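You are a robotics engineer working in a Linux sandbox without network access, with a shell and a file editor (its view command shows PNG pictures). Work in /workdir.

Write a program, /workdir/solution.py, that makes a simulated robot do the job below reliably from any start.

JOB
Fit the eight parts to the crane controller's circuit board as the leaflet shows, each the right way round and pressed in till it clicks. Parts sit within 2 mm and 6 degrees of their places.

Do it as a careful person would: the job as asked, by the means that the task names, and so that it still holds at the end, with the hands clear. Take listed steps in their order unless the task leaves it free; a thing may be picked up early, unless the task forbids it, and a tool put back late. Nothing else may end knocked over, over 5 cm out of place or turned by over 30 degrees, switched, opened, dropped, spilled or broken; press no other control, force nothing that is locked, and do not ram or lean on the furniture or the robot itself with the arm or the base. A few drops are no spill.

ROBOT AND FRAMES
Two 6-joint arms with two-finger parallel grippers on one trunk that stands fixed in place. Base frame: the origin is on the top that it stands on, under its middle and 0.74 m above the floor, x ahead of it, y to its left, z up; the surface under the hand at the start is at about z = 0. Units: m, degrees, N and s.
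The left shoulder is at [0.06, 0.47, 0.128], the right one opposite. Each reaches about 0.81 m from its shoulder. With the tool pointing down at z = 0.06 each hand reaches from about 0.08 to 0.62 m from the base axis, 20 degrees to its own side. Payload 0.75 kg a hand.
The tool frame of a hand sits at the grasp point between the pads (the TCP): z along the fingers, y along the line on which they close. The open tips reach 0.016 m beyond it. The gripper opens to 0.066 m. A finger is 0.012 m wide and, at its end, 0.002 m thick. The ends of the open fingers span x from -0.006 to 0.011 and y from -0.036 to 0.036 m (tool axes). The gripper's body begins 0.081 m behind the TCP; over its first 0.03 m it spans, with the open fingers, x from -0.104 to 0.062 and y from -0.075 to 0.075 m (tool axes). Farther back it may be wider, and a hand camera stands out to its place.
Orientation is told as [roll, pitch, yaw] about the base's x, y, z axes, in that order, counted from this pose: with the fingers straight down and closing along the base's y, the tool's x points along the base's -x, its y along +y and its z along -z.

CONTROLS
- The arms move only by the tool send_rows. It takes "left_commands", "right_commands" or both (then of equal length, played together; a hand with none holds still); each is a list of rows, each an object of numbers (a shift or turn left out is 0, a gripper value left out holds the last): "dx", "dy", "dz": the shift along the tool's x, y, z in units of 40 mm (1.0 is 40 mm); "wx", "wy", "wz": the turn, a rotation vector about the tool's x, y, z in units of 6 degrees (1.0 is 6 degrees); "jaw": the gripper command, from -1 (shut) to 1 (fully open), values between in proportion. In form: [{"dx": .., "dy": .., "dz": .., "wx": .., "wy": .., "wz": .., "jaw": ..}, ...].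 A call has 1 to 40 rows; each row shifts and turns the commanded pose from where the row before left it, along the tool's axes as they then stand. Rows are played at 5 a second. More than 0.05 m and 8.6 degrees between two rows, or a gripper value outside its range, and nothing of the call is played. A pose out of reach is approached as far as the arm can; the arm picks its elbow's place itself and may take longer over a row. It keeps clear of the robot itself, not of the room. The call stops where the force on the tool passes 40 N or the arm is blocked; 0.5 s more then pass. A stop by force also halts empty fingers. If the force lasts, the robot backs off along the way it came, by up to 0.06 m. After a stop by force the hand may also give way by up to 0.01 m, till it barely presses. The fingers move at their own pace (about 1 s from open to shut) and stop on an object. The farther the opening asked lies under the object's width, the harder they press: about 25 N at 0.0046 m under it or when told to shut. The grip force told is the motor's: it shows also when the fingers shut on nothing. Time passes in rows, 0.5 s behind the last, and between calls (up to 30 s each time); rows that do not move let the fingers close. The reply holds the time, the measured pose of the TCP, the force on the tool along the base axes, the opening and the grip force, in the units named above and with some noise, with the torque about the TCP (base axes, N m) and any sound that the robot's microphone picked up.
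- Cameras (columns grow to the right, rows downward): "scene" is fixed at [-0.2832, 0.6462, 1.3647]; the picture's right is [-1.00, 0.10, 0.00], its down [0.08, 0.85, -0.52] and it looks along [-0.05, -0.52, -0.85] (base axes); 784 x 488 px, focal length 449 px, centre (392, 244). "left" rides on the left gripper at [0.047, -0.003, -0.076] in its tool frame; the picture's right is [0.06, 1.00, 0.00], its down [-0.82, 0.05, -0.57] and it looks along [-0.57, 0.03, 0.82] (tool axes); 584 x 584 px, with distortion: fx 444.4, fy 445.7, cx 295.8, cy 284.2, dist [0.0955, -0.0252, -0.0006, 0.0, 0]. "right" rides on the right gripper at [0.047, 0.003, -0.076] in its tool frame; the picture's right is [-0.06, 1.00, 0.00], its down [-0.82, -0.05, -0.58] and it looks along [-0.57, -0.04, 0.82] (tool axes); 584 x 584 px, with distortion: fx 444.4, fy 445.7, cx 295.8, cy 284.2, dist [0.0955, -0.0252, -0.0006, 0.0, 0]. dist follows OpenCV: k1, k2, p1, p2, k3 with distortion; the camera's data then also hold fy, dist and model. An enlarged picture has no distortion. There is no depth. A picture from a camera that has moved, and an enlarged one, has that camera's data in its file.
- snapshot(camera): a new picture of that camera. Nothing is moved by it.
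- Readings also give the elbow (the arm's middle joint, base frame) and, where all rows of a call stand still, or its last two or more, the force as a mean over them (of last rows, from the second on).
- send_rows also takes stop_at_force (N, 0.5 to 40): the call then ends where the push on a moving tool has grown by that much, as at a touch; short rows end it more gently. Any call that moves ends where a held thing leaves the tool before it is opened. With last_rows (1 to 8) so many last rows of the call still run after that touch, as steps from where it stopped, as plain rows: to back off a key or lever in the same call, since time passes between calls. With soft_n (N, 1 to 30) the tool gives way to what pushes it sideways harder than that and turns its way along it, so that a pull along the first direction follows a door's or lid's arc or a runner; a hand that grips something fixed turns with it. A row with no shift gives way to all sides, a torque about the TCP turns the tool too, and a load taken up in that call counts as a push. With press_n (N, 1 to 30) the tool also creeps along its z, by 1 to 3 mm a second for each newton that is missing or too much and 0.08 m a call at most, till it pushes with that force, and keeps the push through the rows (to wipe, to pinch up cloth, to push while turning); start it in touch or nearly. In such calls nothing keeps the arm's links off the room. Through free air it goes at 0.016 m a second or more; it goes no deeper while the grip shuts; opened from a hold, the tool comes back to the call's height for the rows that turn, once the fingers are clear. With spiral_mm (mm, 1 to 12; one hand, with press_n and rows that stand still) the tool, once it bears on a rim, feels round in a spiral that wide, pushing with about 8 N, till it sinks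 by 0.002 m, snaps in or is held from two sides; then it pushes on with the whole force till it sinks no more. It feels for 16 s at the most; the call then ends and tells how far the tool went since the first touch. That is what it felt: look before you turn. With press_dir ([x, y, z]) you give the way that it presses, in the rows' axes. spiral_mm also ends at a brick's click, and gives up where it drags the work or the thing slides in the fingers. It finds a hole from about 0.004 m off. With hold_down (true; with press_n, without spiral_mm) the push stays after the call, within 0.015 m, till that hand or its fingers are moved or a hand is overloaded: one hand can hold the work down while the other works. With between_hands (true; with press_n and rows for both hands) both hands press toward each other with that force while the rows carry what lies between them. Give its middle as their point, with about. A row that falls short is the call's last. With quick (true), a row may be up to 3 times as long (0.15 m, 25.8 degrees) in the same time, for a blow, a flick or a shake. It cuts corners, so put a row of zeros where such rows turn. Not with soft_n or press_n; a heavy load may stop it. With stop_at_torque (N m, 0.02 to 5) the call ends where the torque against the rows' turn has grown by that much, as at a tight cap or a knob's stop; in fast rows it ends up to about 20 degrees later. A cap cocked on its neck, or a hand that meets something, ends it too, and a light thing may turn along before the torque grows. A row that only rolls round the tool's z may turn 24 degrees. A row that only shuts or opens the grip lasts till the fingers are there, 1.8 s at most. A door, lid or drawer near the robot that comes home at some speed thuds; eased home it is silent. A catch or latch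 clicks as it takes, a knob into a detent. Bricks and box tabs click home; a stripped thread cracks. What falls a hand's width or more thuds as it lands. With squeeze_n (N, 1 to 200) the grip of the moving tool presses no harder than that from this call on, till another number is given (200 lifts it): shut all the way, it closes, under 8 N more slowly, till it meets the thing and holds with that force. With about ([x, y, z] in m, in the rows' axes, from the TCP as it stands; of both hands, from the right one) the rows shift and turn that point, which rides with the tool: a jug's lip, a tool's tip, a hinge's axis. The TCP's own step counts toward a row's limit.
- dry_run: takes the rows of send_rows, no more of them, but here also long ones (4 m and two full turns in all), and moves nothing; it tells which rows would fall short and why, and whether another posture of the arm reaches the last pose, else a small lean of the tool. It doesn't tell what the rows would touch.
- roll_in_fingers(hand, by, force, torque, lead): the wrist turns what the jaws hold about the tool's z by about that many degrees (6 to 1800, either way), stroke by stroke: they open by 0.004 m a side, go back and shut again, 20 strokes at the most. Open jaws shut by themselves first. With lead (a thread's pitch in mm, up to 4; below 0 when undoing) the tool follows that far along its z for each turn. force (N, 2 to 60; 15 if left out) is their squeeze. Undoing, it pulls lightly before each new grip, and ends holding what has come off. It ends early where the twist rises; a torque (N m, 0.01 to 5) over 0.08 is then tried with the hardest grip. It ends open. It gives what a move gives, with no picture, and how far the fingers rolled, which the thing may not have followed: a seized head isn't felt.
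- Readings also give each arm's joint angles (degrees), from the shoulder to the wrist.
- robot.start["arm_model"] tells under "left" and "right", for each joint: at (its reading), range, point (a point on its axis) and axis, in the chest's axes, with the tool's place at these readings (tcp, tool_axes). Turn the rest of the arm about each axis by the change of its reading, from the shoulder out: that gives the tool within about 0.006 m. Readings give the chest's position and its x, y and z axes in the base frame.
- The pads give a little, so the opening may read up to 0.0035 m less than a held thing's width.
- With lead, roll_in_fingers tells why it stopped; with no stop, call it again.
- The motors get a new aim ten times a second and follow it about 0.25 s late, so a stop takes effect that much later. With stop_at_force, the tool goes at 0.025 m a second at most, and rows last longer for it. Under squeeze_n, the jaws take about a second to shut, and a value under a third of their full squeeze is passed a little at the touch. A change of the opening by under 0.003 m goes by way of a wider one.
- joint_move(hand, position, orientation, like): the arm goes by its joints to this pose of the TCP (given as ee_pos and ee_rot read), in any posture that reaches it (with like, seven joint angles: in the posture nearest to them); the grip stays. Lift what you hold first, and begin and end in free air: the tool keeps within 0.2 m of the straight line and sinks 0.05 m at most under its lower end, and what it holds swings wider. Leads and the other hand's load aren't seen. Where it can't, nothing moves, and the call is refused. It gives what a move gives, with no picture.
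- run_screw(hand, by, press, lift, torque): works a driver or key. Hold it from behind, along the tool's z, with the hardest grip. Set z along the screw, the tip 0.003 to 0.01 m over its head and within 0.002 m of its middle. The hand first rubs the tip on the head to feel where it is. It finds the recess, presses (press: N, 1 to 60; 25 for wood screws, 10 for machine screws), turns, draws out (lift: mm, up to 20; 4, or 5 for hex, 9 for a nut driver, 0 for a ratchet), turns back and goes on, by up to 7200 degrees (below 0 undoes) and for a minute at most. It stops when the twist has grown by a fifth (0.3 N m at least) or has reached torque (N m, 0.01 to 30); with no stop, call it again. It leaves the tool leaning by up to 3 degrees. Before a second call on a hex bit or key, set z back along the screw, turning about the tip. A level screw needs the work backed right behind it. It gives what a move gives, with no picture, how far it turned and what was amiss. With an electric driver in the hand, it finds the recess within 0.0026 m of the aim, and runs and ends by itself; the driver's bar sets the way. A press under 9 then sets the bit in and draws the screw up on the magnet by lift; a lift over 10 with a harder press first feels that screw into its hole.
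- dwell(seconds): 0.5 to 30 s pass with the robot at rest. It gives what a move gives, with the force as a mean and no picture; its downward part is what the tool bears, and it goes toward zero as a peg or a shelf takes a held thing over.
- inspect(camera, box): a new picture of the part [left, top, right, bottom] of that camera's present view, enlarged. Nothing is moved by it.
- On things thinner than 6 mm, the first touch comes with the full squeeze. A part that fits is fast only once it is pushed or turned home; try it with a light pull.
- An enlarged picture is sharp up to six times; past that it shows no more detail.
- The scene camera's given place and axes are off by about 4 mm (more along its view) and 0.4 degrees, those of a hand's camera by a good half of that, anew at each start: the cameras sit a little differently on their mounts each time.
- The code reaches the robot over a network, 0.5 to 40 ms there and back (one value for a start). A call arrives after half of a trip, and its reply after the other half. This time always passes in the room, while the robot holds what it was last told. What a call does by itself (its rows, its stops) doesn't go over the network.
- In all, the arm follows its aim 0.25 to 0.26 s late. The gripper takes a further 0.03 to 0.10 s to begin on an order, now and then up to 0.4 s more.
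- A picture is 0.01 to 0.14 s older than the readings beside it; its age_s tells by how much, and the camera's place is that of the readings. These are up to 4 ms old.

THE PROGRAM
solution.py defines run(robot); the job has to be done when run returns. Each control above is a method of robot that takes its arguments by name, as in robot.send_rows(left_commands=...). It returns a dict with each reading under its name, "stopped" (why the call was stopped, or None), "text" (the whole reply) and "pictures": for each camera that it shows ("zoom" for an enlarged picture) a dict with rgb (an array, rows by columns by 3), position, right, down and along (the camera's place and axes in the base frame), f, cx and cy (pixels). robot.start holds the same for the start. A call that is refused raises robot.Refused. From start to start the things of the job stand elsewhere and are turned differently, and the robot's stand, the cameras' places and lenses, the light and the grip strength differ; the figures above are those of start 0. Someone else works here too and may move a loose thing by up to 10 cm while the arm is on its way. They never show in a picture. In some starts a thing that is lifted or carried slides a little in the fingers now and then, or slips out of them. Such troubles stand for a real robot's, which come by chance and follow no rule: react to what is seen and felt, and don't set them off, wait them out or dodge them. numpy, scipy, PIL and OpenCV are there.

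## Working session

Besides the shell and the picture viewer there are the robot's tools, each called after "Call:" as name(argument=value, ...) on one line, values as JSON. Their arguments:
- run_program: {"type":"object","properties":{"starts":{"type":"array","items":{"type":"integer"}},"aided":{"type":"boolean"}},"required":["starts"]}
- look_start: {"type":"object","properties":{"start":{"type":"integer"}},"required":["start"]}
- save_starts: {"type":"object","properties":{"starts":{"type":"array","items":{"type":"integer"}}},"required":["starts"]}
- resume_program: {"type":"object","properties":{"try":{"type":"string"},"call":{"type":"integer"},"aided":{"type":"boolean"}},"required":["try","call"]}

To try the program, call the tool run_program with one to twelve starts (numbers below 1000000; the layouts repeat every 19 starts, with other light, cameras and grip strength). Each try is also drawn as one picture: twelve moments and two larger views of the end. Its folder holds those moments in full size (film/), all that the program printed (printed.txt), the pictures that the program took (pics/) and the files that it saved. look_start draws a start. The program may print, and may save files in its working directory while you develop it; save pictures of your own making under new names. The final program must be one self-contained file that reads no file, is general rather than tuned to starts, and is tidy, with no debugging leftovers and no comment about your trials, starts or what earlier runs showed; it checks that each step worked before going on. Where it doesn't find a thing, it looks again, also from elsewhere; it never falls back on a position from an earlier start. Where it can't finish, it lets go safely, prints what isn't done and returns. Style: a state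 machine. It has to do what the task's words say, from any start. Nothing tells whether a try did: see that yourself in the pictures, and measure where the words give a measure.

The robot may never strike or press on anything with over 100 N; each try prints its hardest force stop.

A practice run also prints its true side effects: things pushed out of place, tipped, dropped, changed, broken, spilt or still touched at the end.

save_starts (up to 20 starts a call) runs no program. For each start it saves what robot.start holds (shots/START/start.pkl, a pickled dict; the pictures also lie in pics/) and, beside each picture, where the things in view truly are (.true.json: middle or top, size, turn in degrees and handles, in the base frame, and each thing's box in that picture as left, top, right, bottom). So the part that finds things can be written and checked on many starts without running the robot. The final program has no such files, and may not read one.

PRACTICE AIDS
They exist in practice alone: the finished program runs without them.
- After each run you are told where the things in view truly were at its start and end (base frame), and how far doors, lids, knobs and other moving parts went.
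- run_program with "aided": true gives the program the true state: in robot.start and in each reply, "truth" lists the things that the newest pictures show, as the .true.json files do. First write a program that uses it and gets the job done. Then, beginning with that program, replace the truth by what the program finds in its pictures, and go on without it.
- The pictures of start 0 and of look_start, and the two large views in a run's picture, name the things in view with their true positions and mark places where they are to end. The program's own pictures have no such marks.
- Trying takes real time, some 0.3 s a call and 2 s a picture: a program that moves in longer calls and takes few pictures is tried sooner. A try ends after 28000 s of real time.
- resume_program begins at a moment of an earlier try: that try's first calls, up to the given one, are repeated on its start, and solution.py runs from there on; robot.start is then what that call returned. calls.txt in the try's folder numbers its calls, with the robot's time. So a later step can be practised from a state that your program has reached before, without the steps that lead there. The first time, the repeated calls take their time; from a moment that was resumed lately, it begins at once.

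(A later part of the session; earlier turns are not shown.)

```bash
cd /workdir; sed -n 1,420p src/h_job.py
```

```text
# ---------------------------------------------------------------- the job

PATIENCE = 12


class Job:
    """The state machine. Each state is a method that returns the next one.

    thing: what is being examined or handled. held: its pose in the tool frame while it is gripped.
    venture: the tool pose that is being tried, to be shunned if that goes wrong.
    last_seen: a place round which a lost part is to be looked for.
    """

    def __init__(self, robot):
        self.robot, self.room = robot, Room()
        self.arms = [Arm(robot, side) for side in ("right", "left")]
        self.active, self.parked = self.arms[0], set()
        self.candidates, self.blanks, self.last_seen = [], [], None
        self.scans = self.searches = self.reviews = 0
        self.setbacks = self.turns = self.misses = self.presses = 0
        self.slot = self.thing = self.plan = self.held = self.seat = self.venture = None
        self.aim, self.board_lost = np.zeros(3), False

    # -- getting about

    def move(self, arm, goal, pace=40.0):
        """Goes to these joint angles by a clear way, and back to the last corner if it is held up."""
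        load = None if self.held is None else carry(self.held, self.slot.kind.hull)
        path = [arm.q] + route(self.room, arm, goal, self.room.blocks(), load)
        try:
            arm.follow(path[1:], pace, rest=1)
        except Trouble:
            if "left the tool" not in str(arm.reply["stopped"]):
                detours = [norm(a - arm.q) + norm(b - arm.q) - norm(b - a) for a, b in zip(path, path[1:])]
                arm.follow([path[np.argmin(detours)]], 20.0)
            raise

    def park(self, arm):
        if arm not in self.parked:
            self.move(arm, arm.solve(pose(DOWN, [200, np.copysign(400, arm.pivots[0, 1]), 250]))[0])
            self.parked.add(arm)

    def travel(self, arm, goal, pace=40.0):
        for other in self.arms:
            if other is not arm:
                self.park(other)
        self.active = arm
        self.parked.discard(arm)
        self.move(arm, goal, pace)

    def go_look(self, arms, point, bearing, leans, distances, keep_from=()):
        """Brings the first of these arms that can do it to look at a point, and returns that arm."""
        for arm in arms * 2:
            q = viewpoint(self.room, arm, point, bearing, leans, distances, keep_from)
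            if q is not None:
                arm.asked = OPEN
                try:
                    self.travel(arm, q)
                    return arm
                except Trouble as trouble:
                    print("Setback:", trouble)
                    DEBUG.say("TROUBLE", trouble)  #DBG
                    self.room.failures.append(arm.forward(q))
        return None

    def arms_for(self, point):
        return sorted(self.arms, key=lambda arm: norm(point - arm.pivots[1]) - 120 * (arm is self.active))

    # -- looking

    def sight_board(self, arm, picture, search):
        """Finds the board in a picture and calibrates the arms by it. Tells if it was found."""
        room = self.room
        starts = ([] if room.board is None else [room.board]) + (board_guesses(picture) if search else [])
        fit = max((Fit(room.board_shape, [picture], start).by_edges(9, 6, 4, 2, 1) for start in starts),
                  key=lambda tried: tried.support)
        DEBUG.note("board", pose=fit.pose, quality=fit.quality, count=fit.count)  #DBG
        DEBUG.say("sight_board", fit.quality, fit.count)  #DBG
        if fit.quality < 0.32 or fit.count < 500:
            return False
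        arm.note_sighting(picture, fit)
        if room.board is None:
            room.board = pose(spin(heading(fit.pose[:3, 0]) * Z), [*fit.pose[:2, 3], BOARD_HEIGHT])
        room.board = calibrate(self.arms, room.board)
        room.refresh()
        return True

    def scan(self, points, turns):
        """Wide pictures of these places, each by the nearer arm, turned so far from straight out."""
        pictures = []
        for point, turn in itertools.product(points, turns):
            arms = sorted(self.arms, key=lambda arm: norm(point - arm.pivots[1]))
            arm = self.go_look(arms, point, heading(point - arms[0].pivots[1]) + turn, (-10, 0, -20), (330, 300))
            if arm:
                pictures.append(arm.snapshot())
                DEBUG.note("survey", scan=self.scans)  #DBG
        self.scans += 1
        return pictures

    def take_candidates(self, pictures, near=None):
        found = [new for new in find_things(pictures, self.room)
                 if all(norm(new.point - thing.point) > thing.kind.radius + 6 for thing in self.room.things)]
        for new in found:
            new.merit *= 0.3 ** sum(norm(new.point - blank) < 25 for blank in self.blanks)
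            if near is not None:
                new.merit *= 1 + 3 * np.exp(-(norm((new.point - near)[:2]) / 70) ** 2)
        found += [old for old in self.candidates if all(
            norm(old.point - new.point) > 25 or new.merit < old.merit / 4 for new in found)]
        self.candidates = sorted(found, key=lambda thing: -thing.merit)
        DEBUG.say("candidates", *["%s %s %.2f" % (t.kind.colour, t.point.round()[:2], t.merit) for t in self.candidates[:11]])  #DBG

    def wanted(self, kinds, examined=False):
        """How many parts of these kinds are neither fitted nor known (nor examined)."""
        return (sum(slot.kind in kinds and not slot.filled for slot in self.room.slots)
                - sum(thing.kind in kinds and (thing.pose is not None or not examined)
                      for thing in self.room.things))

    def study(self, thing):
        """What a thing is and how it lies, seen from two sides or more. None if it is no part."""
        kinds = [kind for kind in look_alikes(thing.kind) if self.wanted([kind], True) > 0]
        arms, point, pictures, bearings, best = self.arms_for(thing.point), thing.point, [], [], None
        while kinds and len(pictures) < 4:
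            if best is None:
                arm = self.go_look(arms, point, None, (15, 5, 25, -10), (170, 200, 150), bearings)
            else:
                side = heading(best.pose[:3, 1]) + 180 * (len(pictures) % 2)
                arm = self.go_look(arms, point, side, (25, 15, 5), (140, 170))
            if arm is None:
                break
            arms = [arm]
            pictures.append(arm.close_up(point, thing.kind.radius + 28))
            bearings.append(heading(pictures[-1].camera[:3, 2]))
            if len(pictures) > 1:
                seen = [recognise(kind, pictures[-3:], point, self.room) for kind in kinds]
                likeliest = max(seen, key=lambda sighting: sighting.merit)
                DEBUG.sighted(seen, likeliest, thing, self, pictures, kinds)  #DBG
                if likeliest.merit < 110 or likeliest.quality < 0.45:
                    break
                best, kinds, point = likeliest, [likeliest.kind], carry(likeliest.pose, likeliest.kind.centre)
                if best.lead > (25 if len(pictures) == 2 else 12):
                    break
        return best

    def sight_held(self, picture):
        """Finds the part between the fingers."""
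        arm, kind = self.plan.arm, self.slot.kind
        if not -4.5 < arm.width - self.plan.width < 2:
            raise Trouble(f"the {kind.name} is not gripped as meant")
        seen = relocate(kind, picture, arm.tool @ self.held, (2, 8, 2, 3, 0.7, 3), arm.tool[:3, :3])
        DEBUG.note("part", kind=kind.name, pose=seen.pose, quality=seen.quality, expected=arm.tool @ self.held, what="held")  #DBG
        DEBUG.say("held", seen.quality, seen.merit, step_between(self.held, inv(arm.tool) @ seen.pose))  #DBG
        if seen.quality < 0.3:
            raise Trouble(f"the {kind.name} is not to be seen in the hand")
        self.held = inv(arm.tool) @ seen.pose

    def sight_seat(self, picture, seat):
        """Where a picture of the board shows this seat to be."""
        room, fits = self.room, []
        for move in np.vstack([np.zeros(3), np.eye(3), -np.eye(3)]):
            fit = Fit(room.board_shape, [picture], room.board, (0.3, 0.3, 0.6, 3, 3, 3))
            fit.pose = shift(2.5 * move) @ room.board
            fits.append(fit.by_edges(4, 2.5, 1.5, 0.8, 0.5))
            if fit.quality > 0.4:
                break
        fit = max(fits, key=lambda tried: tried.quality)
        DEBUG.note("hover", pose=fit.pose, quality=fit.quality, count=fit.count, filled=[s.filled for s in room.slots])  #DBG
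        DEBUG.say("board", fit.quality, fit.count, step_between(seat, fit.pose @ inv(room.board) @ seat))  #DBG
        self.board_lost = fit.quality < 0.26
        if self.board_lost:
            raise Trouble("the board is not to be seen")
        return fit.pose @ inv(room.board) @ seat

    def measure(self):
        """Finds, in one picture, the part in the hand and its seat."""
        arm = self.plan.arm
        picture = arm.snapshot()
        self.sight_held(picture)
        self.seat = self.sight_seat(picture.without([carry(arm.tool @ self.held, self.slot.kind.hull)]),
                                    self.plan.goal)

    def off_seat(self):
        """The turn and shift by which the part in the hand is off its seat."""
        return step_between(self.seat, self.plan.arm.tool @ self.held)

    def sight_fitted(self, kind, picture, seat, quality=0.3):
        """The turn and shift by which a part is off this seat. None if it is not in that slot."""
        seen = max((relocate(kind, picture, seat, (tilt, tilt, 2, 1, 1, 2)) for tilt in (1, 5)),
                   key=lambda sighting: sighting.quality)
        off = step_between(seat, seen.pose)
        DEBUG.note("part", kind=kind.name, pose=seen.pose, quality=seen.quality, expected=seat, what="check")  #DBG
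        DEBUG.say("checked", kind.name[:5], seen.quality, off, self.slot and self.slot.clicked, DEBUG.true_near("", seat[:3, 3]))  #DBG
        return off if seen.quality > quality and norm(off[3:5]) < 2.5 else None

    def bear_down(self, arm, over, clicks, most):
        """Presses harder step by step till after a click."""
        further = 0
        for force in range(7, most + 1, 4):
            further += arm.clicks > clicks
            arm.push(over, force)
            DEBUG.say("push", force, step_between(over, arm.tool, TIP), arm.force, arm.reply.get("heard"))  #DBG
            if further and force > 20 or arm.force[2] > 30:
                break
        arm.relax()
        self.slot.clicked |= arm.clicks > clicks

    # -- states

    def start(self):
        for arm in self.arms:
            picture = Picture(self.robot.start["pictures"][arm.side], np.eye(4))
            arm.plain_mount = finger_mount(picture, arm.plain_mount, arm.width)
        return self.find_board

    def find_board(self):
        for y, bearing in ((-60, 40), (100, 60), (-220, 20), (-60, 120), (100, 120)):
            arm = self.go_look(self.arms[:1], np.array([240.0, y, 25]), bearing, (0,), (330, 300))
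            if arm and self.sight_board(arm, arm.snapshot(), True):
                return self.calibrate_arms
        return self.finish

    def regain_board(self):
        """Looks if the board is still in its place. If not, all is found anew."""
        room, self.board_lost = self.room, False
        middle = room.board[:3, 3]
        arm = self.go_look(self.arms_for(middle), middle, None, (0, -10), (270, 300))
        if arm:
            fit = Fit(room.board_shape, [arm.snapshot()], room.board).by_edges(6, 4, 2, 1)
            if fit.quality > 0.32 and norm(step_between(room.board, fit.pose)[2:5]) < 3.5:
                return self.take_stock
        room.board, room.things, self.candidates, self.last_seen, self.scans = None, [], [], None, 0
        for arm in self.arms:
            arm.sightings = []
        return self.find_board

    def calibrate_arms(self):
        for arm in self.arms:
            out, pictures = heading(self.room.board[:3, 3] - arm.pivots[1]), []
            for turn, lean, distance in ((0, -15, 300), (70, 10, 270), (140, -10, 220), (0, 15, 200),
                                         (-70, 0, 240), (-140, -10, 220)):
                if self.go_look([arm], self.room.board[:3, 3], out + turn, (lean, 0), (distance, 270)):
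                    pictures.append(arm.snapshot())
                    self.sight_board(arm, pictures[-1], len(arm.sightings) < 3)
            arm.gains = arm.gains * white_balance(pictures)
            DEBUG.say(arm.side, len(arm.sightings), arm.errors, arm.gains, self.room.board[:3, 3])  #DBG
        return self.survey

    def survey(self):
        room = self.room
        places = [(-90, -130), (-90, 130), (-270, 130), (-270, -130), (90, -130), (90, 130), (270, 130), (270, -130)]
        pictures = self.scan(carry(room.board, np.c_[places, np.zeros(8)]), [(0, 70, -70, 140)[self.scans % 4]])
        if room.leaflet is None:
            room.leaflet, room.cloths = find_leaflet(pictures, room.board), find_cloths(pictures, room)
            room.refresh()
        self.take_candidates(pictures)
        return self.take_stock

    def search(self):
        """Looks round the place where a part was last seen, and failing that over the whole table."""
        if self.last_seen is None:
            self.searches += 1
            return self.survey if self.searches < 6 else self.finish
        point, self.last_seen = self.last_seen, None
        self.take_candidates(self.scan([point], (-80, 0, 80)), point)
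        return self.take_stock

    def take_stock(self):
        """Goes on to examine a thing, to search for one, or to fit the next part."""
        room = self.room
        if self.board_lost:
            return self.regain_board
        self.slot = next((slot for slot in room.slots if not slot.filled), None)
        if self.slot is None:
            return self.review if self.reviews < 2 else self.finish
        if self.last_seen is not None:
            return self.search
        for thing in list(self.candidates):
            if self.wanted(look_alikes(thing.kind)) > 0 and thing.merit > 0.05 / (1 + self.searches):
                room.things.append(thing)
                self.candidates.remove(thing)
        unknown = [thing for thing in room.things if thing.pose is None]
        if unknown:
            self.thing = min(unknown, key=lambda thing: norm(thing.point - self.active.pivots[1]))
            return self.examine
        at_hand = any(thing.kind is self.slot.kind for thing in room.things)
        return self.choose if at_hand and (self.wanted(KINDS) <= 0 or self.scans > 2) else self.search

    def examine(self):
        thing, seen = self.thing, self.study(self.thing)
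        if seen:
            thing.kind = seen.kind
            leeway = 1 if self.room.over_board(seen.pose[:3, 3]) > 0 else 6
            thing.settle(shift(-np.clip(self.room.hovering(seen.kind, seen.pose), -leeway, leeway) * Z) @ seen.pose)
            plan, thing.put_by = thing.put_by, None
            if plan and moves_to_stand(thing.pose[2, :3]) > moves_to_stand(plan.resting[2, :3]):
                self.room.vain.append(plan.goal[2, :3])
        else:
            self.room.things.remove(thing)
            self.blanks.append(thing.point)
            self.last_seen = thing.point if thing.merit > 0.4 else None
        return self.take_stock

    def choose(self):
        """Plans the next move. The sockets are keyed, so a part that has sunk into its own stays there."""
        things = [thing for thing in self.room.things if thing.kind is self.slot.kind]
        seat = self.room.board @ self.slot.seat
        self.turns += 1
        if self.turns > 2 * PATIENCE:
            return self.finish
        for thing in things:
            off = norm(thing.pose[:3, 3] - seat[:3, 3])
            if off < 4.5 and angle(thing.pose[:3, 2], Z) < 15 or off < 15 and self.slot.clicked:
                self.room.things.remove(thing)
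                return self.revisit
        self.slot.clicked = False
        self.thing = min(things, key=lambda thing: (self.room.over_board(thing.point) < 0, angle(thing.pose[:3, 2], Z)))
        self.plan = choose_plan(self.room, self.arms, self.thing, self.slot, self.turns - 1)
        if self.plan is None:
            raise Trouble(f"there is no way to take the {self.slot.kind.name}")
        DEBUG.planned(self)  #DBG
        DEBUG.checkpoint(self)  #DBG
        return self.pick

    def pick(self):
        plan, arm, thing, kind = self.plan, self.plan.arm, self.thing, self.thing.kind
        arm.asked, self.venture = plan.opening, plan.start @ plan.grasp
        self.travel(arm, arm.reach(plan.start @ plan.grasp @ shift(-BACK * Z)))
        seen = relocate(kind, arm.close_up(thing.point, kind.radius + 22), plan.start, (1.5, 1.5, 4, 5, 5, 5))
        moved = step_between(plan.start, seen.pose, kind.centre)
        DEBUG.note("part", kind=kind.name, pose=seen.pose, quality=seen.quality, expected=plan.start, what="pick")  #DBG
        DEBUG.say("relocated", seen.quality, seen.merit, moved)  #DBG
        if seen.quality < 0.4 or norm(moved) > 14:
            self.venture = self.venture if seen.quality > 0.25 else None
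            raise Trouble(f"the {kind.name} is not where it was")
        goal = seen.pose @ plan.grasp
        for tolerance in (1.3, 1.8, 2.4):
            miss = arm.dip(goal, -BACK * goal[:3, 2], 0.8)[3:] @ goal[:3, :3]
            DEBUG.say("reach", miss, arm.force)  #DBG
            if norm(miss * [1, 0.5, 0.8]) < tolerance or norm(miss) > 12:
                break
        if norm(miss) > 6:
            raise Trouble(f"the fingers don't get round the {kind.name}")
        arm.grip(0)
        DEBUG.say("gripped", arm.width, plan.width)  #DBG
        held = inv(arm.tool) @ seen.pose
        self.held = shift(-carry(held, carry(plan.grasp, TIP))[1] * Y) @ held
        self.room.things.remove(thing)
        arm.slide(35 * Z)
        self.sight_held(arm.close_up(carry(arm.tool @ self.held, kind.centre), kind.radius + 14))
        self.venture = None
        return self.line_up if plan.fits else self.put_down

    def put_down(self):
        plan, arm, kind = self.plan, self.plan.arm, self.slot.kind
        self.venture = plan.goal @ inv(self.held)
        self.travel(arm, arm.reach(shift(30 * Z) @ self.venture), 25.0)
        miss = arm.dip(shift(-4 * Z) @ self.venture, 34 * Z, 3.0, False)
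        DEBUG.say("down", miss, arm.force)  #DBG
        if miss[5] < 2.5:
            arm.push(arm.tool, 7)
        arm.relax()
        self.held, self.venture, self.thing = None, None, Thing(kind, carry(plan.resting, kind.centre))
        self.thing.put_by = plan
        self.room.things.append(self.thing)
        arm.grip(min(plan.width + 12, OPEN))
        arm.slide(BACK * unit(0.3 * Z - arm.tool[:3, 2]))
        return self.take_stock

    def line_up(self):
        """Brings the part over its slot and sees exactly how it hangs there."""
        plan, arm = self.plan, self.plan.arm
        hover = shift((self.slot.mouth + 10) * Z) @ plan.goal @ inv(self.held)
        self.travel(arm, arm.reach(shift(30 * Z) @ hover), 25.0)
        arm.dip(hover, 30 * Z, 1.5)
        self.measure()
        self.aim, self.misses = np.zeros(3), 0
        return self.insert

    def insert(self):
        """Lowers the part into its slot and presses it home. Tries again if it lands beside it."""
        arm, slot, clicks = self.plan.arm, self.slot, self.plan.arm.clicks
        tool = self.plan.goal @ inv(self.held)
        if (self.misses > 5 or angle(tool[:3, 2], -Z) > 16 or arm.solve(tool, arm.q)[1] < 3
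                or self.room.clearance(tool, arm.width, self.room.fixed) < -3):
            raise Trouble(f"the {slot.kind.name} doesn't go in as it is held")
        arm.dip(shift(self.aim + (slot.mouth - 5) * Z) @ self.seat @ inv(self.held), 30 * Z, 0.35, False)
        off = self.off_seat()
        DEBUG.say("dipped", off, arm.force, arm.reply.get("heard"))  #DBG
        if norm(off[3:5]) < 1.6 or slot.takes(off):
            self.bear_down(arm, self.seat @ inv(self.held), clicks, 27)
            if not slot.clicked:
                self.measure()
                DEBUG.say("pressed", self.off_seat())  #DBG
            if slot.clicked or slot.takes(self.off_seat()):
                return self.let_go
            self.misses += 1
        self.misses += 1
        self.aim[:2] -= 0.6 * np.clip(off[3:5], -2, 2)
        arm.slide((slot.mouth + 8) * Z)
        self.measure()
        return self.insert

    def let_go(self):
        arm, self.held, self.presses = self.plan.arm, None, 0
        self.last_seen = self.seat[:3, 3]
        arm.grip(self.plan.width + 9)
        arm.slide(36 * Z)
        return self.check

    def revisit(self):
        """Brings a hand over a part that stands in its slot. Pulling it out would lift the board."""
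        seat = self.room.board @ self.slot.seat
        arm, self.presses, self.last_seen = self.arms_for(seat[:3, 3])[0], 0, seat[:3, 3]
        yaws = spin(np.outer(np.arange(0, 360, 90), Z))
        tools = seat @ pose(yaws @ DOWN, (self.slot.kind.top + 30) * Z - yaws @ DOWN @ TIP)
        q, margin = arm.solve(tools)
        view = self.room.over_board(tools[:, :3, 3] + 55 * tools[:, :3, 0])
        cramped = self.room.clearance(shift(-33 * Z) @ tools, 0, self.room.fixed) < 0
        merit = np.minimum(margin, 20) + np.clip(view, -20, 20) / 4 - 50 * cramped - 12 * self.room.shunning(tools)
```

```bash
cd /workdir; sed -n 420,520p src/h_job.py; cat src/e_parts.py
```

```text
        merit = np.minimum(margin, 20) + np.clip(view, -20, 20) / 4 - 50 * cramped - 12 * self.room.shunning(tools)
        self.travel(arm, q[merit.argmax()])
        return self.check

    def check(self):
        """Sees that the part sits in its slot."""
        arm, slot, seat = self.active, self.slot, self.room.board @ self.slot.seat
        arm.grip(OPEN)
        picture = arm.snapshot()
        self.seat = self.sight_seat(picture.without([carry(seat, slot.kind.hull)], 4), seat)
        off = self.sight_fitted(slot.kind, picture, self.seat)
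        if off is not None and slot.seats(off) and (slot.clicked or self.presses > 1):
            return self.tick_off
        if off is None or self.presses > 3:
            self.venture = arm.tool
            raise Trouble(f"the {slot.kind.name} is not seen to sit in its slot")
        return self.press

    def press(self):
        """Presses on a part that stands in its slot, with the shut fingertips."""
        arm, kind, clicks = self.active, self.slot.kind, self.active.clicks
        self.presses += 1
        rot = align(arm.tool[:3, 2], -Z) @ arm.tool[:3, :3]
        arm.grip(0)
        goal = pose(rot, carry(self.seat, (kind.top - 3) * Z) - rot @ TIP)
        if norm(arm.dip(goal, 30 * Z, 0.5, False)[3:5]) < 2.5:
            self.bear_down(arm, goal, clicks, 35)
        arm.slide(26 * Z)
        return self.check

    def tick_off(self):
        self.slot.filled, self.last_seen = True, None
        self.room.failures, self.room.vain = [], []
        self.room.refresh()
        self.searches = self.setbacks = self.turns = 0
        return self.take_stock

    def review(self):
        """Looks over the finished board, and opens again each step whose part doesn't show there."""
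        room, doubtful = self.room, self.room.slots
        middle, self.reviews = room.board[:3, 3], self.reviews + 1
        for bearing in (0, 90, -90):
            arm = doubtful and self.go_look(self.arms_for(middle), middle, bearing, (-15, -5, 5), (200, 230))
            if arm:
                picture = arm.close_up(middle, 100)
                board = self.sight_seat(picture, room.board)
                offs = [self.sight_fitted(slot.kind, picture, board @ slot.seat, 0.48) for slot in doubtful]
                doubtful = [slot for slot, off in zip(doubtful, offs) if off is None or not slot.seats(off)]
        for slot in doubtful:
            slot.filled = False
            room.things.append(Thing(slot.kind, carry(room.board @ slot.seat, slot.kind.centre)))
        room.refresh()
        return self.take_stock if doubtful else self.finish

    def recover(self):
        """After a setback: puts down what is in the hand, backs off, and forgets how the part lay."""
        arm, room = self.active, self.room
        if self.venture is not None:
            room.failures.append(self.venture)
            self.venture = None
        if self.held is not None and arm.width > 5 and self.setbacks < PATIENCE + 3:
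            arm.slide(20 * Z)
            plan = Plan(arm, arm.tool @ self.held, inv(self.held), arm.width + 1, arm.width + 12, 0)
            self.plan = Planner(room, [arm], None, self.slot, 2.0).laying(plan)
            if self.plan:
                return self.put_down
            arm.slide(-room.distance(carry(plan.start, self.slot.kind.hull), room.blocks(), 90).min() * Z)
        if self.held is not None:
            self.held, self.last_seen = None, arm.tool[:3, 3] * [1, 1, 0] + 20 * Z
            arm.grip(max(arm.width + 10, 30))
        elif self.thing in room.things:
            self.thing.pose = None
        if arm.tool[2, 3] < 90:
            arm.slide(40 * unit(Z - arm.tool[:3, 2]))
        if self.setbacks > PATIENCE:
            return self.finish
        if room.board is None or any(not arm.sightings for arm in self.arms):
            return self.find_board
        return self.take_stock if self.scans else self.survey

    def finish(self):
        for arm in sorted(self.arms, key=lambda arm: arm is not self.active):
            arm.asked = OPEN
            self.park(arm)
        return None


def run(robot):
    job = Job(robot)
    state = job.start
    job, state = DEBUG.resume(job, state)  #DBG
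    while state and job.setbacks < PATIENCE + 6:
        DEBUG.say("--", state.__name__)  #DBG
        try:
            state = state()
        except Exception as trouble:
            print("Setback:", trouble)
            DEBUG.trouble(trouble, Trouble)  #DBG
            job.setbacks, state = job.setbacks + 1, job.recover
    undone = [slot.kind.name for slot in job.room.slots if not slot.filled]
    print("Not fitted: " + ", ".join(undone) if undone else "All eight parts are fitted.")


# ---------------------------------------------------------------- telling how a part lies

def traits(colours, signs, areas, seen=1.0):
    """Maps of half the size by which a picture and a drawing are compared.

    They hold the direction of the edges in `colours`, the way each of `signs` rises, and `areas`.
    """
    def slopes(image):
        return [cv2.Sobel(image.astype(np.float32), -1, *order, scale=1 / 8) for order in ((1, 0), (0, 1))]

    x, y = slopes(colours)
    xx, xy, yy = (x * x).sum(2), (x * y).sum(2), (y * y).sum(2)
    maps = [m / (xx + yy + 0.002) for m in (xx - yy, 2 * xy)]
    for sign, area in zip(signs, areas):
        x, y = slopes(sign)
        maps += [m / np.sqrt(x * x + y * y + 0.06) for m in (x, y)] + [0.3 * area]
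    return np.array([cv2.GaussianBlur((m * seen).astype(np.float32), (0, 0), 1.4)[::2, ::2] for m in maps])


def drawn_traits(kind, eye, rays):
    _, solid, normal = kind.cast(eye, rays.reshape(-1, 3))
    material = kind.material[solid].reshape(rays.shape[:2])
    masks = [material == m for m in kind.marked]
    colours = np.dstack([0.1 * normal.reshape(rays.shape), 0.1 * (material == "ground")] + masks)
    return traits(colours, masks, masks)


def seen_traits(kind, picture, uv):
    blurred = picture.blurred(max(0.75, 0.4 * norm(uv[0, 1] - uv[0, 0])))
    unlike = [sample(picture.unlike(m), uv) for m in kind.marked]
    return traits(np.sqrt(sample(blurred, uv) / 40), [-u for u in unlike],
                  [np.maximum(1 - u, -1.5) for u in unlike], picture.shows(uv))


def square(count, pitch, depth):
    steps = (np.arange(count) - count / 2) * pitch
    return np.dstack(np.meshgrid(steps, steps) + (np.full((count, count), depth),))


class Drawings:
    """Drawings of a part, ready to be slid over a picture's traits of twice their size."""

    def __init__(self, maps):
        self.cells, self.size = maps.shape[-1], (2 * maps.shape[-1],) * 2
        self.spectra = np.empty((2 * self.cells, self.cells + 1) + maps.shape[:2], np.complex64)
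        for k, drawing in enumerate(maps):
            self.spectra[:, :, k] = np.conj(rfft2(drawing.astype(np.float32), self.size)).transpose(1, 2, 0)
        self.weights = 0.4 * np.square(maps).sum((1, 2, 3), np.float32)[:, None, None]

    def merits(self, maps):
        """For each drawing, its merit at each shift; the middle one is no shift."""
        product = (self.spectra @ rfft2(maps).transpose(1, 2, 0)[..., None])[..., 0].transpose(2, 0, 1)
        return irfft2(product, self.size)[:, :self.cells + 1, :self.cells + 1] - self.weights


class Outlines:
    """How a kind of part looks from all round, and the ways it can lie."""

    FAR, CELLS, SIGHTS = 160.0, 32, 360

    def __init__(self, kind):
        k = np.arange(self.SIGHTS) + 0.5
        z, around = 1 - 2 * k / self.SIGHTS, k * np.pi * (3 - 5 ** 0.5)
        self.sights = np.c_[np.sqrt(1 - z * z) * np.cos(around), np.sqrt(1 - z * z) * np.sin(around), z]
        self.rots = np.array([align(sight, Z) for sight in self.sights])
        self.cell = 2.2 * kind.radius / self.CELLS
        rays = square(2 * self.CELLS, self.cell / 2, self.FAR)
        self.maps = np.array([drawn_traits(kind, kind.centre - sight * self.FAR, rays @ rot)
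                              for sight, rot in zip(self.sights, self.rots)], np.float16)
        self.rests = []
        for down in kind.faces[:, :3]:
            rot = align(down, -Z)
            rocked = spin(np.c_[ring(8), np.zeros(8)] * 3) @ rot
            heights = -((kind.hull - kind.weight) @ np.r_[rocked[:, 2], rot[2:]].T).min(0)
            if heights[:-1].min() > heights[-1] and all(
                    kind.apart(align(other[2], Z), align(-down, Z)) > 5 for other in self.rests):
                self.rests.append(rot)


def outlines_of(kind):
    kind.outlines = kind.outlines or Outlines(kind)
    return kind.outlines


class Matches:
    """How well each outline of a part, at each roll, suits one picture near a point, and where."""

    def __init__(self, kind, drawings, picture, point):
        self.outlines = outlines = outlines_of(kind)
        self.eye, cells = picture.camera[:3, 3], outlines.CELLS
        far = norm(point - self.eye)
        self.frame = align(picture.camera[:3, 2], point - self.eye) @ picture.camera[:3, :3]
        self.frames = self.frame @ spin(np.outer(np.arange(0, 360, 10), Z))
        grid = square(4 * cells, outlines.cell / 2, far)
        moves = square(cells + 2, outlines.cell, far)[1:, 1:].reshape(-1, 3)
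        merits, rays = [], []
        for frame in self.frames:
            found = drawings.merits(seen_traits(kind, picture, picture.pixel(self.eye + grid @ frame.T)))
            found = found.reshape(len(found), -1)
            merits.append(found.max(1))
            rays.append(unit(moves[found.argmax(1)] @ frame.T))
        self.merits, self.rays = np.array(merits), np.array(rays)

    def rotations(self):
        return (self.frames[:, None] @ self.outlines.rots).reshape(-1, 3, 3)

    def at(self, rots):
        """The merits of these rotations of the part, and the rays to where its centre would be."""
        local = self.frame.T @ rots
        sight = (local[:, 2] @ self.outlines.sights.T).argmax(1)
        roll = local @ np.swapaxes(self.outlines.rots[sight], 1, 2)
        roll = np.degrees(np.arctan2(roll[:, 1, 0] - roll[:, 0, 1], roll[:, 0, 0] + roll[:, 1, 1]))
        roll = np.round(roll / 10).astype(int) % len(self.frames)
        return self.merits[roll, sight], self.rays[roll, sight]


def guesses(kind, matches, rots, near, count):
    """The poses, well apart, among these rotations that all the pictures favour."""
    merits, rays = zip(*(m.at(rots) for m in matches))
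    across = np.eye(3) - np.array(rays)[..., None] * np.array(rays)[..., None, :]
    eyes = np.array([m.eye for m in matches])[:, None, :, None]
    centres = np.linalg.solve(across.sum(0) + 0.01 * np.eye(3), (across @ eyes).sum(0) + 0.01 * near[:, None])
    misses = norm((across @ (centres - eyes))[..., 0], axis=-1)
    merits = (np.array(merits) - 0.3 * np.max(merits) * (1 - np.exp(-(misses / 5) ** 2))).sum(0)
    found = []
    for k in np.argsort(-merits)[:1500]:
        if len(found) < count and all(kind.apart(rots[k], other[:3, :3]) > 24 for other in found):
            found.append(pose(rots[k], centres[k, :, 0] - rots[k] @ kind.centre))
    return found


def likeness(kind, picture, m):
    """How well a pose explains a picture: edges found and looked for (mm), and area of wrong colour."""
    centre = carry(m, kind.centre)
    scale, pitch = picture.scale(centre), kind.radius / 26
    uv = square(56, pitch, 0)[..., :2] * scale + picture.pixel(centre)
    hit = kind.cast(carry(inv(m), picture.camera[:3, 3]), picture.rays(uv.reshape(-1, 2)) @ m[:3, :3])[1]
    material = np.where(picture.shows(uv), kind.material[hit].reshape(uv.shape[:2]), "ground")
    unlike = np.concatenate([sample(picture.unlike(name), uv)[material == name] for name in kind.materials])
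    edges = Edges(kind, picture, m, 0.25 * scale)
    if not len(edges.points):
        return np.zeros(6)
    off, weight = steepest(picture, edges.uv, edges.across, max(2, 0.6 * scale), max(0.75, 0.12 * scale), edges.sides)
    found = weight * np.exp(-(off / max(0.8, 0.3 * scale)) ** 2)
    sure = (edges.sides[0] != edges.sides[1]) & np.isin(edges.sides, kind.marked).any(0)
    return np.array([found[sure].sum(), sure.sum(), found[~sure].sum(), (~sure).sum(),
                     np.minimum(unlike, 3).sum() * pitch ** 2, len(unlike) * pitch ** 2])


# What each of the measures of likeness counts toward a pose's merit.
WEIGHTS = np.array([2.0, -0.5, 2.0, -0.3, -0.1, 0.1])


class Sighting:
    """The likeliest pose of a part, with its lead over the next and the share of its edges found."""

    def __init__(self, kind, m, merit, lead, quality):
        self.kind, self.pose, self.merit, self.lead, self.quality = kind, m, merit, lead, quality


def recognise(kind, pictures, point, room):
    """Tells how the part lies that these pictures show near a point."""
    drawings = Drawings(outlines_of(kind).maps)
    matches = [Matches(kind, drawings, picture, point) for picture in pictures]
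    lying = (spin(np.outer(np.arange(0, 360, 5), Z))[None]
             @ np.array(outlines_of(kind).rests)[:, None]).reshape(-1, 3, 3)
    tried = []

    def attempt(start, tilt):
        fit = Fit(kind, pictures, start, (tilt, tilt, 30, 8, 8, 8)).by_edges(3, 2, 1.2, 0.6)
        signs = np.mean([likeness(kind, picture, fit.seen_in(k)) for k, picture in enumerate(pictures)], 0)
        adrift = 8 * max(abs(room.hovering(kind, fit.pose)) - 5, 0)
        tried.append((signs @ WEIGHTS - adrift - 4 * (tilt > 1), fit.pose, signs[0] / max(signs[1], 30), tilt))
        DEBUG.on or DEBUG.tried.append((tried[-1], signs, adrift, start, fit))  #DBG

    for rots, count, tilt in ((lying, 5, 0.5), (matches[-1].rotations(), 6, 30)):
        for start in guesses(kind, matches, rots, point, count):
            attempt(start, tilt)
    _, m, _, tilt = max(tried, key=lambda t: t[0])
    for _ in range(2 if kind.twins == 1 else 0):
        attempt(m @ pose(spin(180 * Z)), tilt)
        m = tried[-1][1]
    merit, m, quality, _ = max(tried, key=lambda t: t[0])
    rival = max([t[0] for t in tried if kind.apart(t[1][:3, :3], m[:3, :3]) > 25], default=0)
    return Sighting(kind, m, merit, merit - rival, quality)


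def relocate(kind, picture, expected, spread, axes=np.eye(3)):
    """Finds a part that lies about as expected, give or take `spread` about these axes."""
    eye, centre, cells = picture.camera[:3, 3], carry(expected, kind.centre), 44
    far, cell = norm(centre - eye), 2.2 * kind.radius / cells
    frame = align(picture.camera[:3, 2], centre - eye) @ picture.camera[:3, :3]
    turns = [np.zeros(3)] + [way * axes[:, k] for k in range(3)
                             for turn in np.arange(8, 2 * spread[k], 8) for way in (-turn, turn)]
    poses = [nudge(expected, np.r_[turn, 0, 0, 0], kind.centre) for turn in turns]
    rays = square(2 * cells, cell / 2, far) @ frame.T
    drawings = Drawings(np.array([drawn_traits(kind, carry(inv(m), eye), rays @ m[:3, :3]) for m in poses]))
    window = picture.pixel(eye + square(4 * cells, cell / 2, far) @ frame.T)
    merits = drawings.merits(seen_traits(kind, picture, window))
    doubt = axes @ np.diag(np.square(spread[3:], dtype=float)) @ axes.T
    weights = inv(frame[:, :2].T @ doubt @ frame[:, :2] + np.eye(2))
    moves = square(cells + 2, cell, 0)[1:, 1:, :2]
    merits -= 0.02 * np.ptp(merits) * ((moves @ weights) * moves).sum(-1)
    tried = []
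    for m, merit in zip(poses, merits):
        peaks = merit == cv2.dilate(merit, np.ones((5, 5)))
        tried += [(value, shift(doubt @ frame[:, :2] @ weights @ move) @ m)
                  for value, move in zip(merit[peaks], moves[peaks])]
    found = []
    for start in [expected] + [m for _, m in sorted(tried, key=lambda t: -t[0])[:3]]:
        fit = Fit(kind, [picture], expected, spread, axes)
        fit.pose = start
        fit.by_edges(2.2, 1.5, 1.0, 0.6, 0.5)
        signs, off = likeness(kind, picture, fit.pose), step_between(expected, fit.pose, kind.centre)
        merit = signs @ WEIGHTS - 2 * off @ fit.prior @ off
        found.append(Sighting(kind, fit.pose, merit, 0, signs[0] / max(signs[1], 30)))
    return max(found, key=lambda sighting: sighting.merit)
```

```bash
cd /workdir; cat src/f_room.py; cat dev/sounds.py; cat dev/lg.sh; cat /tmp/ed.py
```

```text
# ---------------------------------------------------------------- what is in the way

WOOD = box(0, 12, 500, 250, -BOARD_HEIGHT, WOOD_HEIGHT - BOARD_HEIGHT, "wood")[0]
CLEATS = ([box(a * 76, b * 68, 28, 13, -11, -5.5, "wood")[0] for a in (-1, 1) for b in (-1, 1)]
          + [box(a * 105, 0, 13, 28, -11, -5.5, "wood")[0] for a in (-1, 1)])
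WALL = box(0, 490, 3000, 200, -BOARD_HEIGHT, 1000, "wall")[0]
# The leaflet's frame lies under the middle of its foot, x the way it leans.
LEAFLET_LEAN = np.array([189.5, 0, 265])
LEAFLET = np.array([corner + y * Y for y in (-210, 210)
                    for corner in (-4 * X, 194 * X, LEAFLET_LEAN - 4 * X, LEAFLET_LEAN + 4 * X)])
STANDS = [cylinder(0, 0, 112, 0, 450, "robot")[0]] + [
    cylinder(60, y, diameter, 0, height, "robot")[0]
    for y in (-470, 470) for diameter, height in ((210, 22), (130, 180))]


def lattice(low, high, pitch):
    """Points on the faces of a box."""
    axes = [np.linspace(a, b, int((b - a) / pitch) + 2) for a, b in zip(low, high)]
    points = np.array(list(itertools.product(*axes)))
    return points[((points == low) | (points == high)).any(1)]


GRIPPER_BODY = np.vstack([
    lattice((-30, -75, -100), (30, 75, -70), 25), lattice((30, -24, -95), (62, 24, -70), 20),
    lattice((-112, -25, -140), (-30, 25, -97), 28), lattice((-35, -35, -235), (35, 35, -100), 45)])


def shut_gripper():
    """Points on the shut gripper, the way each moves as it opens, and how much room each wants."""
    points, sides = [], []
    for z, side in itertools.product((16, 13, 10, 6, 2, -3, -8, -14, -22, -30, -38, -52), (-1, 1)):
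        left, right, inner, outer = (np.interp(-z, -FINGER[:, 0], FINGER[:, k]) for k in range(1, 5))
        points += [(x, side * y, z) for y in (inner, outer) for x in (left, (left + right) / 2, right)]
        sides += [side] * 6
    points = np.vstack([points, GRIPPER_BODY])
    return (points, np.outer(sides + [0] * len(GRIPPER_BODY), Y / 2),
            np.interp(-points[:, 2], [-16, 30, 70, 200], [1.0, 3.0, 5.0, 12.0]))


SHUT, OPENING, ROOM_WANTED = shut_gripper()


def gripper_points(width):
    return SHUT + np.multiply.outer(width, OPENING)


class Block:
    """A convex obstacle."""

    def __init__(self, corners):
        self.corners, self.planes = corners, planes_of(corners)
        self.low, self.high = corners.min(0), corners.max(0)

    def distance(self, points):
        return (points @ self.planes[:, :3].T + self.planes[:, 3]).max(-1)


class Thing:
    """A loose part, or a patch of colour that may be one.

    pose: None till it is examined. put_by: the plan by which it has just been put down, if any.
    """

    def __init__(self, kind, point, merit=1.0):
        self.kind, self.point, self.merit = kind, point, merit
        self.pose = self.put_by = None

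    def settle(self, m):
        self.pose, self.point = m, carry(m, self.kind.centre)

    def block(self):
        if self.pose is not None:
            return Block(carry(self.pose, self.kind.hull))
        return Block(cylinder(*self.point[:2], 1.8 * self.kind.radius, 0, self.point[2] + 16, "")[0])


class Room:
    """All that is known of the table.

    failures: tool poses at which something went wrong with the part that is being fitted.
    vain: directions in that part which were upward when it was put down and fell the wrong way.
    """

    def __init__(self):
        self.board, self.leaflet, self.cloths = None, None, []
        self.slots, self.things, self.failures, self.vain = leaflet_steps(), [], [], []
        self.refresh()

    def refresh(self):
        """Rebuilds the models after the board, the leaflet, a cloth or a slot has changed."""
        fitted = [(carry(slot.seat, corners), material) for slot in self.slots if slot.filled
                  for corners, material in slot.kind.solids]
        self.board_shape = Shape(BOARD_SOLIDS + fitted, 2.5)
        self.fixed = [Block(corners) for corners in STANDS + self.cloths]
        if self.board is not None:
            self.fixed.append(Block(carry(self.leaflet, LEAFLET) if self.leaflet is not None else
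                                    carry(behind(self.board, 165), LEAFLET * [1, 1.5, 1])))
            kit = [WALL, WOOD, box(0, 0, 196, 124, -11, -8, "")[0], box(0, 0, 180, 110, -9, 0, "")[0],
                   box(2, 1, 160, 88, 0, SOCKET_HEIGHT, "")[0], cylinder(38, -26, 7, 0, 18, "")[0]]
            self.fixed += [Block(carry(self.board, corners)) for corners in kit + CLEATS]
            self.fixed += [Block(carry(self.board @ slot.seat, slot.kind.hull))
                           for slot in self.slots if slot.filled]

    def blocks(self, without=None):
        return self.fixed + [thing.block() for thing in self.things if thing is not without]

    def distance(self, points, blocks, limit=30.0):
        """How far the points are from the table and the blocks, up to a limit."""
        flat = points.reshape(-1, 3)
        out = np.minimum(flat[:, 2], limit)
        low, high = flat.min(0, initial=1e9), flat.max(0, initial=-1e9)
        for block in blocks:
            if (low < block.high + limit).all() and (high > block.low - limit).all():
                near = np.flatnonzero(((flat > block.low - limit) & (flat < block.high + limit)).all(1))
                out[near] = np.minimum(out[near], block.distance(flat[near]))
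        return out.reshape(points.shape[:-1])

    def clearance(self, tools, width, blocks, load=None):
        """The room to spare round the gripper, and round a load's corners, at these poses."""
        points, wanted = gripper_points(width), ROOM_WANTED
        if load is not None:
            points, wanted = np.vstack([points, load]), np.r_[wanted, np.ones(len(load))]
        return (self.distance(carry_each(tools, points), blocks) - wanted).min(-1)

    def shunning(self, tools):
        """How many times something went wrong at about each of these tool poses."""
        count = np.zeros(len(tools))
        for failed in self.failures:
            offs = inv(failed) @ tools
            count += np.hypot(norm(offs[:, :3, 3], axis=1), norm(spin_of(offs[:, :3, :3]), axis=1)) < 30
        return count

    def over_wood(self, points):
        """How far inside the wood's edge the points lie, seen from above."""
        local = carry(inv(self.board), points)
        return np.minimum(250 - np.abs(local[..., 0]), 125 - np.abs(local[..., 1] - 12))

    def over_board(self, points):
        local = carry(inv(self.board), points)
        return np.minimum(90 - np.abs(local[..., 0]), 55 - np.abs(local[..., 1]))

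    def ground(self, points):
        return np.where(self.over_board(points) > 0, BOARD_HEIGHT,
                        np.where(self.over_wood(points) > 0, WOOD_HEIGHT, 0.0))

    def hovering(self, kind, m):
        """How far above the ground a part in this pose would be."""
        points = carry(m, kind.hull)
        under = [self.ground(points + np.r_[move, 0]) for move in ring(4) * 4]
        gaps = (points[:, 2] - np.array([self.ground(points)] + under)).min(1)
        return gaps[np.abs(gaps).argmin()]

    def in_sight(self, eyes, point, blocks):
        """By how much the lines from these eyes to a point pass everything, up to 10 mm."""
        spots = point + unit(eyes - point)[..., None, :] * np.arange(22, 150, 8)[:, None]
        step = 0 if self.board is None else np.maximum(self.ground(spots[..., 2, :]) - self.ground(point), 0)
        return self.distance(spots, blocks, 10.0).min(-1) - 0.4 * step


def behind(board, distance):
    """The pose of a leaflet that stands this far behind the board's middle."""
    return pose(board[:3, :3] @ spin(90 * Z), carry(board, distance * Y) * [1, 1, 0])


def find_leaflet(pictures, board):
    """The leaflet's pose, from its bright foot and sides. None if the pictures don't show it."""
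    lean = unit(LEAFLET_LEAN)
    foot = [(y * Y, lean) for y in np.linspace(-200, 200, 41)]
    sides = [(s * 210 * Y + k * lean, -s * Y) for s in (-1, 1) for k in np.linspace(8, 120, 12)]
    edge, inward = (np.array(column) for column in zip(*foot + sides))
    probes = np.array([edge + 3 * inward, edge - 3 * inward])
    greys = [p.blurred(1.0).mean(2) * p.free * (to_hsv(p.blurred(1.0))[..., 1] < 0.24) for p in pictures]

    def merits(poses):
        spots = carry_each(poses, probes[:, None])
        total = np.zeros(len(poses))
        for picture, grey in zip(pictures, greys):
            inside, outside = (sample(grey, picture.pixel(s).round(), cv2.BORDER_CONSTANT) for s in spots)
            step = np.clip((inside - outside) / (inside + 10), -0.15, 0.15)
            total += (step * (outside > 25) * (inside > 100)).sum(1)
        return total

    best = behind(board, 195)
    for xs, ys, yaws in ((np.arange(-54, 55, 3), np.arange(-120, 121, 20), np.arange(-9, 10, 1.5)),
                         (np.arange(-4, 5, 1), np.arange(-24, 25, 3), np.arange(-1.5, 2, 0.5))):
        grid = np.array(list(itertools.product(xs, ys, [0], yaws)))
        poses = best @ pose(spin(np.outer(grid[:, 3], Z)), grid[:, :3])
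        merit = merits(poses)
        best = poses[merit.argmax()]
    return best if merit.max() > 3 else None


def find_cloths(pictures, room):
    """Heaps standing on the parts of the table that look like cloth from wherever they are seen."""
    pitch = 6.0
    grid = np.dstack(np.meshgrid(np.arange(0, 640, pitch), np.arange(-700, 700, pitch)))
    points = np.dstack([grid, np.full(grid.shape[:2], 12.0)])
    cloth, bare = np.zeros(grid.shape[:2]), np.zeros(grid.shape[:2])
    for picture in pictures:
        uv = picture.pixel(points)
        teal = sample(picture.unlike("cloth"), uv) < 0.5
        teal = cv2.morphologyEx(teal.astype(np.uint8), cv2.MORPH_CLOSE, np.ones((5, 5))) > 0
        cloth, bare = cloth + (teal & picture.shows(uv)), bare + (~teal & picture.shows(uv))
    mask = ((cloth > 0) & (bare == 0) & (room.over_board(points) < -30)).astype(np.uint8)
    count, labels = cv2.connectedComponents(cv2.morphologyEx(mask, cv2.MORPH_OPEN, np.ones((3, 3))))
    heaps = []
    for label in range(1, count):
        foot = grid[labels == label]
        if len(foot) > 60:
            inward = foot.mean(0) - foot
            top = foot + unit(inward) * np.minimum(45, 0.8 * norm(inward, axis=1))[:, None]
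            corners = np.vstack([np.c_[xy, np.full(len(xy), z)] for xy, z in ((foot, 0), (foot, 25), (top, 135))])
            heaps.append(corners[ConvexHull(corners).vertices])
    return heaps


def blobs(share, sigma):
    """How much a map looks like a spot of this size at each place. Lines count for nothing."""
    slopes = np.gradient(cv2.GaussianBlur(share, (0, 0), sigma))
    (a, b), (_, c) = (np.gradient(slope) for slope in slopes)
    return np.maximum(-(a + c) - np.hypot(a - c, 2 * b), 0) * sigma ** 2 * 1.5


def find_things(pictures, room):
    """What may be loose parts: spots of their colours that all views agree on.

    The plug is as green as the board, so on the board it may be anywhere.
    """
    pitch = 2.5
    grid = np.dstack(np.meshgrid(np.arange(-90, 580, pitch), np.arange(-500, 440, pitch), [0.0]))
    grid[..., 2] = room.ground(grid) + 11
    known = [corners for corners, _ in room.board_shape.solids[2:]] + CLEATS
    stands = STANDS + [np.vstack([cylinder(x, y, 238, 0, 22, "")[0] for x in (-60, 60)]) for y in (-470, 470)]
    known = [carry(room.board, corners) for corners in known] + stands
    tints = [kind.colour for kind in KINDS] + ["board", "cloth"]
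    shares, views = np.zeros((len(tints),) + grid.shape[:2]), np.zeros(grid.shape[:2])
    for picture in pictures:
        picture, uv = picture.without(known, 1.5), picture.pixel(grid)
        costs = np.array([picture.unlike(tint) for tint in tints])
        weight = picture.shows(uv) * np.minimum(300 / norm(grid - picture.camera[:3, 3], axis=-1), 1) ** 4
        views += weight
        for share, mask in zip(shares, (costs < 0.5) & (costs == costs.min(0))):
            share += weight * sample(cv2.GaussianBlur(mask.astype(np.float32), (0, 0), 1.5), uv)
    shares /= views + 0.25
    allowed = np.min([Block(corners).distance(grid) for corners in stands], 0) > 2
    allowed &= Block(carry(room.board, WALL)).distance(grid) > 60
    if room.leaflet is not None:
        local = carry(inv(room.leaflet), grid)
        allowed &= (local[..., 0] < 6) | (np.abs(local[..., 1]) > 212)
    merits = np.array([blobs(share * allowed, 0.55 * kind.radius / pitch) for kind, share in zip(KINDS, shares)])
    merits[KINDS.index(PLUG)] *= room.over_board(grid) < -10
    merits[KINDS.index(DISPLAY)] /= 1 + 25 * cv2.GaussianBlur(shares[-1], (0, 0), 15 / pitch)
    DEBUG.maps = shares, merits, grid, views  #DBG
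    things = [Thing(PLUG, carry(room.board, np.array([x, y, 12])), 0.02)
              for x in np.linspace(-80, 80, 6) for y in np.linspace(-45, 45, 4)]
    for dark in (False, True):
        among = merits * np.array([(kind is DISPLAY) == dark for kind in KINDS])[:, None, None]
        while among.max() > 0.008:
            k, row, column = np.unravel_index(among.argmax(), among.shape)
            things.append(Thing(KINDS[k], grid[row, column], among.max()))
            near = norm(grid - grid[row, column], axis=-1) < KINDS[k].radius + 10
            among[:, near] = 0
            merits[:, near] *= 0.1 if things[-1].merit > 0.02 else 0.7
    return things
import glob,pickle,collections,sys,re
c=collections.Counter(); n=0
for f in sorted(glob.glob('/workdir/runs/%s*/dbg.pkl'%(sys.argv[1] if len(sys.argv)>1 else ''))):
    try: d=pickle.load(open(f,'rb'))
    except Exception as e: continue
    n+=1
    seq=[(m['call'],m['r'].get('heard')) for m in d['moves'] if m['r'].get('heard')]
    for _,h in seq: c[str(h)]+=1
    if any(h not in('snap',) for _,h in seq): print(f.split('/')[3],[(k,h) for k,h in seq if h!='snap'],'snaps',sum('snap' in h for _,h in seq))
print(n,c)
#!/bin/bash
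# lg.sh run [grep pattern]
grep -v -e '-- ' -e push -e sight_board /workdir/runs/$1*/log.txt | sed 's/array//g; s/np.float64//g; s/  */ /g' | grep -E "${2:-.}" | cut -c1-${3:-220}
def sub(f,a,b,n=1):
    p='/workdir/src/'+f; s=open(p).read(); assert s.count(a)>=1,(f,a); assert n!=1 or s.count(a)==1,(f,a,s.count(a)); open(p,'w').write(s.replace(a,b))
```

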